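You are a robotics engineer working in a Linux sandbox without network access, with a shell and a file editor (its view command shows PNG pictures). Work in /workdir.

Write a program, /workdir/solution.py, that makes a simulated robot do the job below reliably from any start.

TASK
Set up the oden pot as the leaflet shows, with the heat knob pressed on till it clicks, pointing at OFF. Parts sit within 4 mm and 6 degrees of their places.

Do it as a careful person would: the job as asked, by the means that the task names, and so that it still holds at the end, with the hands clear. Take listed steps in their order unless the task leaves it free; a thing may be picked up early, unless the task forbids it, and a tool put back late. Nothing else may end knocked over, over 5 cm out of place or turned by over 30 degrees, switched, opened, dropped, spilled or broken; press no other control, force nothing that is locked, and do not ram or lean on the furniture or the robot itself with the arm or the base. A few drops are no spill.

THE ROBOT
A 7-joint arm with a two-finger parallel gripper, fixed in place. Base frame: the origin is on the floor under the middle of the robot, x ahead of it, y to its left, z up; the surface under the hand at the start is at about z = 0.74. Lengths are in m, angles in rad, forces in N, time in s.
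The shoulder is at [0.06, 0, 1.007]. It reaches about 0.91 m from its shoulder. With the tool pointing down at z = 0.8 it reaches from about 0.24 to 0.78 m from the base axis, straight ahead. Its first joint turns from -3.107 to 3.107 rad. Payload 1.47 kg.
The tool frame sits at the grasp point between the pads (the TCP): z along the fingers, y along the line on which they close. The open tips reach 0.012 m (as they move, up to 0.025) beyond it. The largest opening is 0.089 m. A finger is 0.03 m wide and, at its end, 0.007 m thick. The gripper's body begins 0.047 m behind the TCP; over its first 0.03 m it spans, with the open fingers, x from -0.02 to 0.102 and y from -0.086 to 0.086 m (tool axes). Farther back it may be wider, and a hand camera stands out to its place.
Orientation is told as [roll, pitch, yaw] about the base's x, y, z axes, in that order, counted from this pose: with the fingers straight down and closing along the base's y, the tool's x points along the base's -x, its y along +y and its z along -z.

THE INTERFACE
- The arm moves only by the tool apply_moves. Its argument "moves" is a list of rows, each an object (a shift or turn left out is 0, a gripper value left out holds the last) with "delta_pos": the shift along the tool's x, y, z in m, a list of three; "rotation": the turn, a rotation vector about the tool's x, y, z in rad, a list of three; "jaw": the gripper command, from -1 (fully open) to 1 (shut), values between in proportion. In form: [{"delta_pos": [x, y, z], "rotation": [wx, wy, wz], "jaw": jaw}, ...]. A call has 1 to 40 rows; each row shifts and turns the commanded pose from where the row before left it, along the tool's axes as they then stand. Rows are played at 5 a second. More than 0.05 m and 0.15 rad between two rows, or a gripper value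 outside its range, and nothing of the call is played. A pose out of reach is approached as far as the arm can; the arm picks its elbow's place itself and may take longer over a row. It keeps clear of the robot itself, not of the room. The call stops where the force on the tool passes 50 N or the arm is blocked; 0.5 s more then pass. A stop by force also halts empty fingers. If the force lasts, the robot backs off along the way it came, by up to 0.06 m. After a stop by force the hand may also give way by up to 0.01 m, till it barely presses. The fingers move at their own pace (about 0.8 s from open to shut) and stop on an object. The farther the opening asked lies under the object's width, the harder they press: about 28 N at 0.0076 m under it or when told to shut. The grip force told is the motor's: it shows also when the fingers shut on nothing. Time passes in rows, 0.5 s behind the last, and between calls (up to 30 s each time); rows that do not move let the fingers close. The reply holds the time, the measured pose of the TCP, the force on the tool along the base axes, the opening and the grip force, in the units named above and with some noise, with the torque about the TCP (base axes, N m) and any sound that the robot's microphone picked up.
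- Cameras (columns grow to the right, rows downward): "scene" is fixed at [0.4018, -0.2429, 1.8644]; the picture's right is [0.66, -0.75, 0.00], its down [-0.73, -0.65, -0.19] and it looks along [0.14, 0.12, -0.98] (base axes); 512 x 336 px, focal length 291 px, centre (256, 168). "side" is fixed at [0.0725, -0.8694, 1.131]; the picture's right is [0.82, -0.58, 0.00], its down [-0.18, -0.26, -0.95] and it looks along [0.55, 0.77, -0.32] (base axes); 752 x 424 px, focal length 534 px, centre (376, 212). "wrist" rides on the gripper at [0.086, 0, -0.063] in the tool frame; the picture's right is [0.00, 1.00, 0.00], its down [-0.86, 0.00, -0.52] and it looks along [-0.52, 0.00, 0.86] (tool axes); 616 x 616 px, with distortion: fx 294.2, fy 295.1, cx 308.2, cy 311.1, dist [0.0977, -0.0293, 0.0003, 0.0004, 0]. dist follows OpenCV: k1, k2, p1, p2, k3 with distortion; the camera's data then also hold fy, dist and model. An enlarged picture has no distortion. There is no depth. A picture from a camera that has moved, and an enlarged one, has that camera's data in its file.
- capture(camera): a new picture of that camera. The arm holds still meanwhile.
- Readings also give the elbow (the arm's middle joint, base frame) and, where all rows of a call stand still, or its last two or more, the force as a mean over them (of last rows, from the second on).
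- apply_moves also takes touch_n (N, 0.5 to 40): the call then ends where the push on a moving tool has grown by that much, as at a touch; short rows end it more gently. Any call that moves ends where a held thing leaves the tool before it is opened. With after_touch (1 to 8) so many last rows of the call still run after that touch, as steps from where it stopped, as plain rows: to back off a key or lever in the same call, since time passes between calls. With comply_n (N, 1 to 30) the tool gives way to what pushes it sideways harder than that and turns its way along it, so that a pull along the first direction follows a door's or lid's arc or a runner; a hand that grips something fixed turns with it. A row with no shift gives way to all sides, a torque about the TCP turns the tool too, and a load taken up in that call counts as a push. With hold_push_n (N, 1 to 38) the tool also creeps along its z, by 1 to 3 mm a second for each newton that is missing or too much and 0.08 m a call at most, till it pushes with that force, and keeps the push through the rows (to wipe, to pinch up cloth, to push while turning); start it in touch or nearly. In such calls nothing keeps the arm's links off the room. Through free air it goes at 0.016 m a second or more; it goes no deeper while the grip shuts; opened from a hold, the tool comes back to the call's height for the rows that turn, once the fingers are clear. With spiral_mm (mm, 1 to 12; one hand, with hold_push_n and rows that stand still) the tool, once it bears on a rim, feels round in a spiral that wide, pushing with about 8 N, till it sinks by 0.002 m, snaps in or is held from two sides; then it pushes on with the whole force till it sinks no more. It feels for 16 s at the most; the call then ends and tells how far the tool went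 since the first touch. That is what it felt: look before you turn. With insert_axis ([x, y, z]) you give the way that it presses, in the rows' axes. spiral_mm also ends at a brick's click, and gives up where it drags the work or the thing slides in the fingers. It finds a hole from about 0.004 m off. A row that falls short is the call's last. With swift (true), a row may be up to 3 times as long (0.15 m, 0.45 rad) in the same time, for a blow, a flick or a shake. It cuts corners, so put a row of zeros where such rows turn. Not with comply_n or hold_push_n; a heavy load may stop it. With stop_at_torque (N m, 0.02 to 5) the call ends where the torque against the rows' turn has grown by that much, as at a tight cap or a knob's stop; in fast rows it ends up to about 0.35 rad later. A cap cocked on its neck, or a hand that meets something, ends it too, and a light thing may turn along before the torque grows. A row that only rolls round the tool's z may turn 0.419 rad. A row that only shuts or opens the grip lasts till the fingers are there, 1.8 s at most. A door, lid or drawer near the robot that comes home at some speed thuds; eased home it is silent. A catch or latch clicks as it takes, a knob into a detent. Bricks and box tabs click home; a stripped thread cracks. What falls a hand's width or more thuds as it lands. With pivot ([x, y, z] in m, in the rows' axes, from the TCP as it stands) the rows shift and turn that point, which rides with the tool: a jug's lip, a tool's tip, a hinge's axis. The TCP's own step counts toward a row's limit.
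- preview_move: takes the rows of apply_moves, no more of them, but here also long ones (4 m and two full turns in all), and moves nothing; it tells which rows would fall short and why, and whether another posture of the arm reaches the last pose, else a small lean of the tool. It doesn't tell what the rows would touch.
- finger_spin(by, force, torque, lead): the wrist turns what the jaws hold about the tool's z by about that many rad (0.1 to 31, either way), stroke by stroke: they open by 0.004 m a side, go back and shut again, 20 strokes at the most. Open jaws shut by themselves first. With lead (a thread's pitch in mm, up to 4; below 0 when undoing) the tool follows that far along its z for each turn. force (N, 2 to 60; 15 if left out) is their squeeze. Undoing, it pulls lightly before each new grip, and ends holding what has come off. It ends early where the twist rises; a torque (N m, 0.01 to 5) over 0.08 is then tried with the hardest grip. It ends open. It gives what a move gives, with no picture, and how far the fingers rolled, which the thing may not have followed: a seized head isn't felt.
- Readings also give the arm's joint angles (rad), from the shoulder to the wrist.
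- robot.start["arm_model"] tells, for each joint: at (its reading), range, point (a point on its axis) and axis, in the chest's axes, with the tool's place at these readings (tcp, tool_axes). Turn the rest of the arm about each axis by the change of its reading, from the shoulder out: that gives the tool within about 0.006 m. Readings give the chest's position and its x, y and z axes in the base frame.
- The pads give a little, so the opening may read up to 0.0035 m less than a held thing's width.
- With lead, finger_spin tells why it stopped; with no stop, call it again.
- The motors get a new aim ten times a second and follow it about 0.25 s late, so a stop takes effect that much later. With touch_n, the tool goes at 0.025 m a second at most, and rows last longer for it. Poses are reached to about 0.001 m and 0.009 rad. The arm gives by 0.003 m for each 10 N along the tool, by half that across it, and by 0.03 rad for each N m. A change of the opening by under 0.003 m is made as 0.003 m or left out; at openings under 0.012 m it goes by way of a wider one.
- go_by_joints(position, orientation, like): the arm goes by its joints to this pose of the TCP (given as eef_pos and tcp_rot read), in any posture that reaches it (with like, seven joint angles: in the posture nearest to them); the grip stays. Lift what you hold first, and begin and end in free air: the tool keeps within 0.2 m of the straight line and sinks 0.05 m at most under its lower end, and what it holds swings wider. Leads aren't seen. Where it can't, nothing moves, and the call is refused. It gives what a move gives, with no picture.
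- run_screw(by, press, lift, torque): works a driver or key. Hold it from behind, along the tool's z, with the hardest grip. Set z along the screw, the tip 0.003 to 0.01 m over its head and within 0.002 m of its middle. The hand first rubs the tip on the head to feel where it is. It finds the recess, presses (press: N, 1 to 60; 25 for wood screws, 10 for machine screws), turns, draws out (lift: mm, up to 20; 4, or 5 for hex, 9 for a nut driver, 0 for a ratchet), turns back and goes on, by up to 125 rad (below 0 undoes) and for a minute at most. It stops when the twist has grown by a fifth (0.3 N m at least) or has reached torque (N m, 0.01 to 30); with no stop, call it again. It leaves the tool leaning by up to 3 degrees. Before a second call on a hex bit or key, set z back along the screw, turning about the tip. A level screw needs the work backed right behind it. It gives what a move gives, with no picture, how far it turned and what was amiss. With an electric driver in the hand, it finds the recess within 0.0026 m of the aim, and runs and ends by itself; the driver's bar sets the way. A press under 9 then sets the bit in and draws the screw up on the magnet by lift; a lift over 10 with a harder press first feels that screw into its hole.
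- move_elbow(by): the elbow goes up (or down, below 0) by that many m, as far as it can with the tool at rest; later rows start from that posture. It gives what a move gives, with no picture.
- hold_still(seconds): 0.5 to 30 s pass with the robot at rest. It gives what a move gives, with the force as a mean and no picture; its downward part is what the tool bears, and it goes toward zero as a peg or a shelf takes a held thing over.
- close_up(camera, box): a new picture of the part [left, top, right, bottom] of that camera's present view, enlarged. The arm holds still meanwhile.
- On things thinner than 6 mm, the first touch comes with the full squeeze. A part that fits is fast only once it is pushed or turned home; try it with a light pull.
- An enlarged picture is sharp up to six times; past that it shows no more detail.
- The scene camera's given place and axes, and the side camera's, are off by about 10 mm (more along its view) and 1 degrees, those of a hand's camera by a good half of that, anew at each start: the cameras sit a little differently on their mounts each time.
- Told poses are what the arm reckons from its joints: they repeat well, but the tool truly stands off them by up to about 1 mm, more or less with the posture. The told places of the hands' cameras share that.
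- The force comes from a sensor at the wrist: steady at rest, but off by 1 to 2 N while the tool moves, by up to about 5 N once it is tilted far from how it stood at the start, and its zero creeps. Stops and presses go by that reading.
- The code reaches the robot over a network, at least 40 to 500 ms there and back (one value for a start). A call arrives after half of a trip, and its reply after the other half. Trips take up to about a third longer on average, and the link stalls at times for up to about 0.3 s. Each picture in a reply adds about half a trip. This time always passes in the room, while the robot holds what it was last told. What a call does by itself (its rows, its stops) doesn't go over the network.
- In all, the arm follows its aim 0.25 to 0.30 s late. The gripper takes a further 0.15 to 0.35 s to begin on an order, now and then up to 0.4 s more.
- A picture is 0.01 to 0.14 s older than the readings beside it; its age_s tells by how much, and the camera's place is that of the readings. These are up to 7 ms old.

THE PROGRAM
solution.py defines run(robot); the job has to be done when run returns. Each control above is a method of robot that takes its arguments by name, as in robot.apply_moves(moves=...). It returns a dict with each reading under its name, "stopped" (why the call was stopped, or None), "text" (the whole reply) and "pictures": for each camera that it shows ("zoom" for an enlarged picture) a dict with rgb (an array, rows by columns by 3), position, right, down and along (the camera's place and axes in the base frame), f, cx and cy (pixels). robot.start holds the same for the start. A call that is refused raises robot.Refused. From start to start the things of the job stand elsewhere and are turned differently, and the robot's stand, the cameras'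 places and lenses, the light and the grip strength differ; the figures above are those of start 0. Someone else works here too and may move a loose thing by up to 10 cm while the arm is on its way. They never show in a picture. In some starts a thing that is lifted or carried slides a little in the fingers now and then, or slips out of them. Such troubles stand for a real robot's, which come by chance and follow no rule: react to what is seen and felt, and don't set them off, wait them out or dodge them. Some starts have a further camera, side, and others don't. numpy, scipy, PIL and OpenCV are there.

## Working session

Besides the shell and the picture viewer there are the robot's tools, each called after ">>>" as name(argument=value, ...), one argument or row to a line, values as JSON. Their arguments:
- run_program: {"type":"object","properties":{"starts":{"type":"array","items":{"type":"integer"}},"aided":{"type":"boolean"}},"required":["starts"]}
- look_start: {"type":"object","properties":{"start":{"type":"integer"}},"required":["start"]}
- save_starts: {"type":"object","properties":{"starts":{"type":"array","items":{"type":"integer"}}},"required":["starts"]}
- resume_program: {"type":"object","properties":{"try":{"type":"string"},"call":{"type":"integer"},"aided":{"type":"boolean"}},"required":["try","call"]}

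Start 0 reads:
t: 0.0
eef_pos: [0.4416, 0.0949, 1.1026]
tcp_rot: [0.0, 0.0, 0.0]
force: [0.0, 0.0, 0.0]
ft_torque: [0.0, 0.0, 0.0]
width: 0.0889
finger_force: 0.0
joint angles: [1.541, -0.604, -0.929, 1.916, -0.473, 1.611, -2.454]
elbow: [0.0979, -0.142, 1.2661]
chest position: [0.0001, 0.0001, 1.0068]
chest axes: [[1.0, 0.0004, 0.0], [-0.0004, 1.0, 0.0], [0.0, 0.0, 1.0]]
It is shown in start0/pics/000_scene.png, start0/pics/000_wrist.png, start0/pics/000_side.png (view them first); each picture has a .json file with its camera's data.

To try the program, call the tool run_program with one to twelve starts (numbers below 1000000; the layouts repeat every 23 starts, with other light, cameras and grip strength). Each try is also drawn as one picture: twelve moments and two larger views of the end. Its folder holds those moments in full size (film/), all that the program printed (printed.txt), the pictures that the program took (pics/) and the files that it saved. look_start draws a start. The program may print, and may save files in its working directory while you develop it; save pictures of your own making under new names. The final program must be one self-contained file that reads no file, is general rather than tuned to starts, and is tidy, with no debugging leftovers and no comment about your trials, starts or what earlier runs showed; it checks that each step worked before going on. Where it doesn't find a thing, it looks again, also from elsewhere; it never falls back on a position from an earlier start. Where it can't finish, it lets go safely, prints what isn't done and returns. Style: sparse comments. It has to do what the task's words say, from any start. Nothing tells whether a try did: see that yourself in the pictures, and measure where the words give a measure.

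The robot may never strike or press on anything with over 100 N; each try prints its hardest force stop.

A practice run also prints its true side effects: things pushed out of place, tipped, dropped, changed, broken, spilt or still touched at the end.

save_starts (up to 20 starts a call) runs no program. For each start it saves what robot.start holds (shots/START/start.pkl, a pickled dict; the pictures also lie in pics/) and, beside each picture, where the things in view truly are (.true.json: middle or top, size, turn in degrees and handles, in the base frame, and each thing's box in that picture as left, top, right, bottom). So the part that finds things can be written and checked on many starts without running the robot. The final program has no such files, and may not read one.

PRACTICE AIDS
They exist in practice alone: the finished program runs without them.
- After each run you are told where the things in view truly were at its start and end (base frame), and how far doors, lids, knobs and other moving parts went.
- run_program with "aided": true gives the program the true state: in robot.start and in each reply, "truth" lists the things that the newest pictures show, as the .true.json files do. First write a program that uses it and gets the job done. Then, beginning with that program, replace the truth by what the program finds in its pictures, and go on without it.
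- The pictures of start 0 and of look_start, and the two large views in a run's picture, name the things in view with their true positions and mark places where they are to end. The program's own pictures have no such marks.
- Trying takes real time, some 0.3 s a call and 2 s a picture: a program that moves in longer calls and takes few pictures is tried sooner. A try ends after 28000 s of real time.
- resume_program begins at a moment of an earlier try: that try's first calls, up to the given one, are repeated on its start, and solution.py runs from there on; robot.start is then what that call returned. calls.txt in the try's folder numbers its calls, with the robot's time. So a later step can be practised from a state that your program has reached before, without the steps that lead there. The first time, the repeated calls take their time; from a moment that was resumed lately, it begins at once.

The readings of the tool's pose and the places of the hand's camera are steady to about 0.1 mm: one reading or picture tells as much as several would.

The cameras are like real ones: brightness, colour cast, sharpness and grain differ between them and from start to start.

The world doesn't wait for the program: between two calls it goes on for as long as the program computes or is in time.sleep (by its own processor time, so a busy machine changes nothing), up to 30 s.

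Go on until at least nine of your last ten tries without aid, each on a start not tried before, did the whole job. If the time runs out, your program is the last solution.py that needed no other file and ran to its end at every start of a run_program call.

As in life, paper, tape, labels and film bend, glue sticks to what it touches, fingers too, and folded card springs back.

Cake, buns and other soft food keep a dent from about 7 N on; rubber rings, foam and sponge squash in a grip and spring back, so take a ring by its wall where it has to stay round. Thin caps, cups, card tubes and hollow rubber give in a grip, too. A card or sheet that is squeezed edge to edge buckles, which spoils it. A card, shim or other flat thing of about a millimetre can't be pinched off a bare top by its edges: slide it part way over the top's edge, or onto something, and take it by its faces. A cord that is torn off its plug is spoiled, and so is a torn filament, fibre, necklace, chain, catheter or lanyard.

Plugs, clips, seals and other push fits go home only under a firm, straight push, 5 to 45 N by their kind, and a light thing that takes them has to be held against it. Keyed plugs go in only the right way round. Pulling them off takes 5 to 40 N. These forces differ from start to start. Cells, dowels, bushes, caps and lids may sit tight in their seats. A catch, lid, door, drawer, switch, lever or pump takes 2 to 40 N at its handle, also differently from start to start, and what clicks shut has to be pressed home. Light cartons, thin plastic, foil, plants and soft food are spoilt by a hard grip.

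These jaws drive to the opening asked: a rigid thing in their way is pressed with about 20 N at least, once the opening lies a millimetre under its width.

```bash
cd /workdir; ls -laR . | head -50; cat start0/pics/*.json
```

```text
.:
total 16
drwxr-xr-x  4 agent agent 4096 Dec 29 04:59 .
drwxr-xr-x 22 root  root  4096 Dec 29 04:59 ..
drwxr-xr-x  2 agent agent 4096 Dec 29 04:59 pics
drwxr-xr-x  3 agent agent 4096 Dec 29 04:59 start0

./pics:
total 8
drwxr-xr-x 2 agent agent 4096 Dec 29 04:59 .
drwxr-xr-x 4 agent agent 4096 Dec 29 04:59 ..

./start0:
total 12
drwxr-xr-x 3 agent agent 4096 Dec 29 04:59 .
drwxr-xr-x 4 agent agent 4096 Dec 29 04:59 ..
drwxr-xr-x 2 agent agent 4096 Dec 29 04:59 pics

./start0/pics:
total 1244
drwxr-xr-x 2 agent agent   4096 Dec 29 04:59 .
drwxr-xr-x 3 agent agent   4096 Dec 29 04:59 ..
-rw-r--r-- 1 agent agent    199 Jan  1  1970 000_scene.json
-rw-r--r-- 1 agent agent 270493 Jan  1  1970 000_scene.png
-rw-r--r-- 1 agent agent    197 Jan  1  1970 000_side.json
-rw-r--r-- 1 agent agent 401992 Jan  1  1970 000_side.png
-rw-r--r-- 1 agent agent    271 Jan  1  1970 000_wrist.json
-rw-r--r-- 1 agent agent 572042 Jan  1  1970 000_wrist.png
{"position": [0.4018, -0.2429, 1.8644], "right": [0.6636, -0.7481, 0.0], "down": [-0.7349, -0.6519, -0.1872], "along": [0.1401, 0.1242, -0.9823], "f": 290.8, "cx": 256.0, "cy": 168.0, "age_s": 0.133}{"position": [0.0725, -0.8694, 1.131], "right": [0.8167, -0.5771, 0.0], "down": [-0.1841, -0.2606, -0.9477], "along": [0.5469, 0.774, -0.3191], "f": 533.8, "cx": 376.0, "cy": 212.0, "age_s": 0.108}{"position": [0.3546, 0.0945, 1.166], "right": [-0.0012, 1.0, 0.0002], "down": [0.8556, 0.001, 0.5176], "along": [0.5177, 0.0008, -0.8556], "f": 294.2, "cx": 308.2, "cy": 311.1, "fy": 295.1, "dist": [0.0977, -0.0293, 0.0003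, 0.0004, 0], "model": "radial", "age_s": 0.114}
```

View /workdir/start0/pics/000_scene.png

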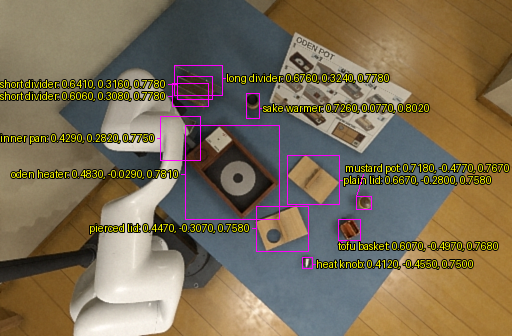

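View /workdir/start0/pics/000_wrist.png

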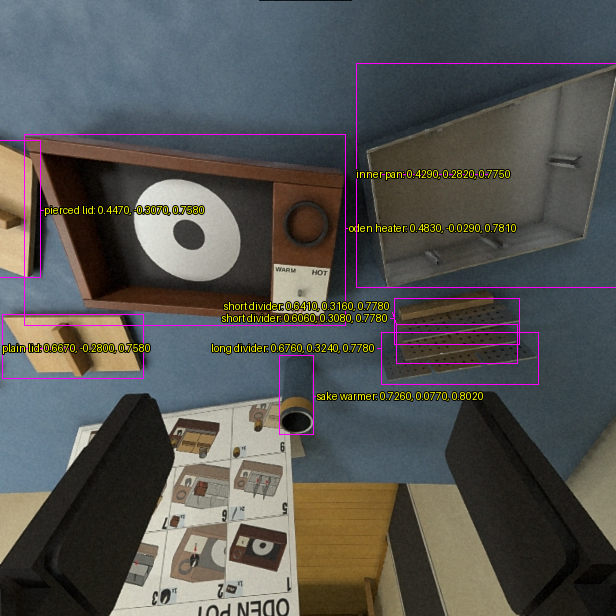

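View /workdir/start0/pics/000_side.png

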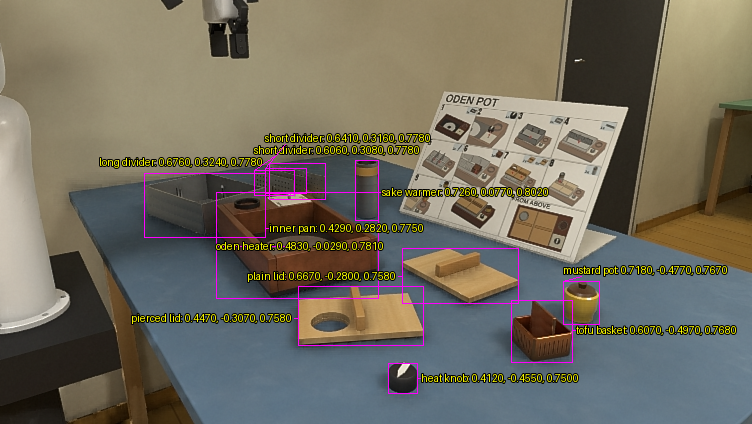

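>>> save_starts(
  starts=[0,1,2,3,4,5,6,7,8,9,10,11],
)

```text
shots/0: start.pkl, pics/000_scene.true.json, pics/000_wrist.true.json, pics/000_side.true.json
shots/1: start.pkl, pics/000_scene.true.json, pics/000_wrist.true.json, pics/000_side.true.json
shots/2: start.pkl, pics/000_scene.true.json, pics/000_wrist.true.json, pics/000_side.true.json
shots/3: start.pkl, pics/000_scene.true.json, pics/000_wrist.true.json, pics/000_side.true.json
shots/4: start.pkl, pics/000_scene.true.json, pics/000_wrist.true.json, pics/000_side.true.json
shots/5: start.pkl, pics/000_scene.true.json, pics/000_wrist.true.json, pics/000_side.true.json
shots/6: start.pkl, pics/000_scene.true.json, pics/000_wrist.true.json, pics/000_side.true.json
shots/7: start.pkl, pics/000_scene.true.json, pics/000_wrist.true.json, pics/000_side.true.json
shots/8: start.pkl, pics/000_scene.true.json, pics/000_wrist.true.json, pics/000_side.true.json
shots/9: start.pkl, pics/000_scene.true.json, pics/000_wrist.true.json, pics/000_side.true.json
shots/10: start.pkl, pics/000_scene.true.json, pics/000_wrist.true.json, pics/000_side.true.json
shots/11: start.pkl, pics/000_scene.true.json, pics/000_wrist.true.json, pics/000_side.true.json
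```

```bash
cd /workdir; nproc; free -g; python3 -V; python3 -c "import cv2,scipy,numpy;print(cv2.__version__,scipy.__version__,numpy.__version__)"; pip list 2>/dev/null | head -50; which gcc g++
```

```text
2
               total        used        free      shared  buff/cache   available
Mem:               3           0           3           0           0           3
Swap:              0           0           0
Python 3.13.15
4.12.0 1.16.1 2.3.5which: no gcc in (/usr/local/sbin:/usr/local/bin:/usr/sbin:/usr/bin:/sbin:/bin)
which: no g++ in (/usr/local/sbin:/usr/local/bin:/usr/sbin:/usr/bin:/sbin:/bin)
```

>>> save_starts(
  starts=[12,13,14,15,16,17,18,19,20,21,22],
)

```text
shots/12: start.pkl, pics/000_scene.true.json, pics/000_wrist.true.json, pics/000_side.true.json
shots/13: start.pkl, pics/000_scene.true.json, pics/000_wrist.true.json, pics/000_side.true.json
shots/14: start.pkl, pics/000_scene.true.json, pics/000_wrist.true.json, pics/000_side.true.json
shots/15: start.pkl, pics/000_scene.true.json, pics/000_wrist.true.json, pics/000_side.true.json
shots/16: start.pkl, pics/000_scene.true.json, pics/000_wrist.true.json, pics/000_side.true.json
shots/17: start.pkl, pics/000_scene.true.json, pics/000_wrist.true.json, pics/000_side.true.json
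shots/18: start.pkl, pics/000_scene.true.json, pics/000_wrist.true.json, pics/000_side.true.json
shots/19: start.pkl, pics/000_scene.true.json, pics/000_wrist.true.json, pics/000_side.true.json
shots/20: start.pkl, pics/000_scene.true.json, pics/000_wrist.true.json, pics/000_side.true.json
shots/21: start.pkl, pics/000_scene.true.json, pics/000_wrist.true.json, pics/000_side.true.json
shots/22: start.pkl, pics/000_scene.true.json, pics/000_wrist.true.json, pics/000_side.true.json
```

```bash
cd /workdir; ls -R shots/0; cat shots/0/pics/000_scene.true.json; echo; python3 -c "
import pickle
d=pickle.load(open('shots/0/start.pkl','rb'))
for k,v in d.items():
    if k=='pictures':
        for c,p in v.items(): print(c,{a:(b if a!='rgb' else b.shape) for a,b in p.items()})
    else: print(k,v)
"
```

```text
shots/0:
pics
start.pkl

shots/0/pics:
000_scene.json
000_scene.png
000_scene.true.json
000_side.json
000_side.png
000_side.true.json
000_wrist.json
000_wrist.png
000_wrist.true.json
{"time_s": 0.0, "things": [{"name": "oden heater", "centre": [0.483, -0.029, 0.781], "size": [0.312, 0.19, 0.082], "yaw": 85.0, "tilt": 0, "foot_top_z": [0.74, 0.822], "box": [185, 125, 279, 219]}, {"name": "inner pan", "centre": [0.429, 0.282, 0.775], "size": [0.22, 0.16, 0.07], "yaw": -74.0, "tilt": 0, "foot_top_z": [0.74, 0.81], "box": [160, 116, 200, 160]}, {"name": "long divider", "centre": [0.676, 0.324, 0.778], "size": [0.212, 0.003, 0.056], "yaw": -76.0, "tilt": 4, "foot_top_z": [0.75, 0.806], "box": [174, 65, 222, 95]}, {"name": "short divider", "centre": [0.606, 0.308, 0.778], "size": [0.152, 0.003, 0.056], "yaw": -76.0, "tilt": 4, "foot_top_z": [0.75, 0.806], "box": [172, 83, 208, 106]}, {"name": "short divider", "centre": [0.641, 0.316, 0.778], "size": [0.152, 0.003, 0.056], "yaw":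 -76.0, "tilt": 4, "foot_top_z": [0.75, 0.806], "box": [177, 76, 212, 99]}, {"name": "tofu basket", "centre": [0.607, -0.497, 0.768], "size": [0.056, 0.056, 0.057], "yaw": -110.0, "tilt": 0, "foot_top_z": [0.74, 0.797], "box": [338, 219, 360, 240]}, {"name": "pierced lid", "centre": [0.447, -0.307, 0.758], "size": [0.11, 0.166, 0.036], "yaw": 62.0, "tilt": 0, "foot_top_z": [0.74, 0.776], "box": [256, 206, 308, 251]}, {"name": "plain lid", "centre": [0.667, -0.28, 0.758], "size": [0.11, 0.166, 0.036], "yaw": 180.0, "tilt": 0, "foot_top_z": [0.74, 0.776], "box": [287, 155, 339, 204]}, {"name": "sake warmer", "centre": [0.726, 0.077, 0.802], "size": [0.049, 0.049, 0.125], "yaw": 61.0, "tilt": 0, "foot_top_z": [0.74, 0.865], "box": [246, 93, 259, 118]}, {"name": "mustard pot", "centre": [0.718, -0.477, 0.767], "size": [0.046, 0.046, 0.055], "yaw": 167.0, "tilt": 0, "foot_top_z": [0.74, 0.795], "box": [356, 196, 371, 209]}, {"name": "heat knob", "centre": [0.412, -0.455, 0.75], "size": [0.034, 0.034, 0.02], "yaw": -60.0, "tilt": 0, "foot_top_z": [0.74, 0.76], "box": [302, 257, 312, 268]}]}
stopped None
text t: 0.0
eef_pos: [0.4416, 0.0949, 1.1026]
tcp_rot: [0.0, 0.0, 0.0]
force: [0.0, 0.0, 0.0]
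ft_torque: [0.0, 0.0, 0.0]
width: 0.0889
finger_force: 0.0
joint angles: [1.541, -0.604, -0.929, 1.916, -0.473, 1.611, -2.454]
elbow: [0.0979, -0.142, 1.2661]
chest position: [0.0001, 0.0001, 1.0068]
chest axes: [[1.0, 0.0004, 0.0], [-0.0004, 1.0, 0.0], [0.0, 0.0, 1.0]]
t 0.0
eef_pos [0.4416, 0.0949, 1.1026]
tcp_rot [0.0, 0.0, 0.0]
force [0.0, 0.0, 0.0]
ft_torque [0.0, 0.0, 0.0]
width 0.0889
finger_force 0.0
joint angles [1.541, -0.604, -0.929, 1.916, -0.473, 1.611, -2.454]
elbow [0.0979, -0.142, 1.2661]
chest position [0.0001, 0.0001, 1.0068]
chest axes [[1.0, 0.0004, 0.0], [-0.0004, 1.0, 0.0], [0.0, 0.0, 1.0]]
scene {'position': array([ 0.4018, -0.2429,  1.8644]), 'right': array([ 0.6636, -0.7481,  0.    ]), 'down': array([-0.7349, -0.6519, -0.1872]), 'along': array([ 0.1401,  0.1242, -0.9823]), 'f': 290.8, 'cx': 256.0, 'cy': 168.0, 'age_s': 0.133, 'rgb': (336, 512, 3)}
wrist {'position': array([0.3546, 0.0945, 1.166 ]), 'right': array([-1.2e-03,  1.0e+00,  2.0e-04]), 'down': array([0.8556, 0.001 , 0.5176]), 'along': array([ 5.177e-01,  8.000e-04, -8.556e-01]), 'f': 294.2, 'cx': 308.2, 'cy': 311.1, 'fy': 295.1, 'dist': array([ 0.0977, -0.0293,  0.0003,  0.0004,  0.    ]), 'model': 'radial', 'age_s': 0.114, 'rgb': (616, 616, 3)}
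side {'position': array([ 0.0725, -0.8694,  1.131 ]), 'right': array([ 0.8167, -0.5771,  0.    ]), 'down': array([-0.1841, -0.2606, -0.9477]), 'along': array([ 0.5469,  0.774 , -0.3191]), 'f': 533.8, 'cx': 376.0, 'cy': 212.0, 'age_s': 0.108, 'rgb': (424, 752, 3)}
arm_model {'at': [1.54147, -0.60423, -0.92852, 1.91602, -0.47298, 1.61164, -2.45393], 'range': [[-3.05433, 3.05433], [-2.02458, 2.05949], [-3.05433, 3.05433], [-0.05236, 3.15905], [-3.05433, 3.05433], [-1.65806, 3.10669], [-3.05433, 3.05433]], 'point': [[0.06, 0.0, 0.0], [0.06, 0.0, 0.0], [0.0551, -0.1664, 0.2411], [0.0979, -0.1417, 0.259], [0.3826, 0.0462, 0.3422], [0.3826, 0.0462, 0.3422], [0.4414, 0.0945, 0.2453]], 'axis': [[0.0, 0.0, 1.0], [-0.9996, 0.0293, 0.0], [-0.0167, -0.5678, 0.823], [-0.5795, 0.6762, 0.4549], [0.7724, 0.6338, 0.0417], [-0.6343, 0.7731, -0.0003], [0.0009, 0.0004, -1.0]], 'slides': [False, False, False, False, False, False, False], 'tcp': [0.4416, 0.0945, 0.0955], 'tool_axes': [[-1.0, 0.0006, -0.0009], [0.0006, 1.0, 0.0004], [0.0009, 0.0004, -1.0]]}
```

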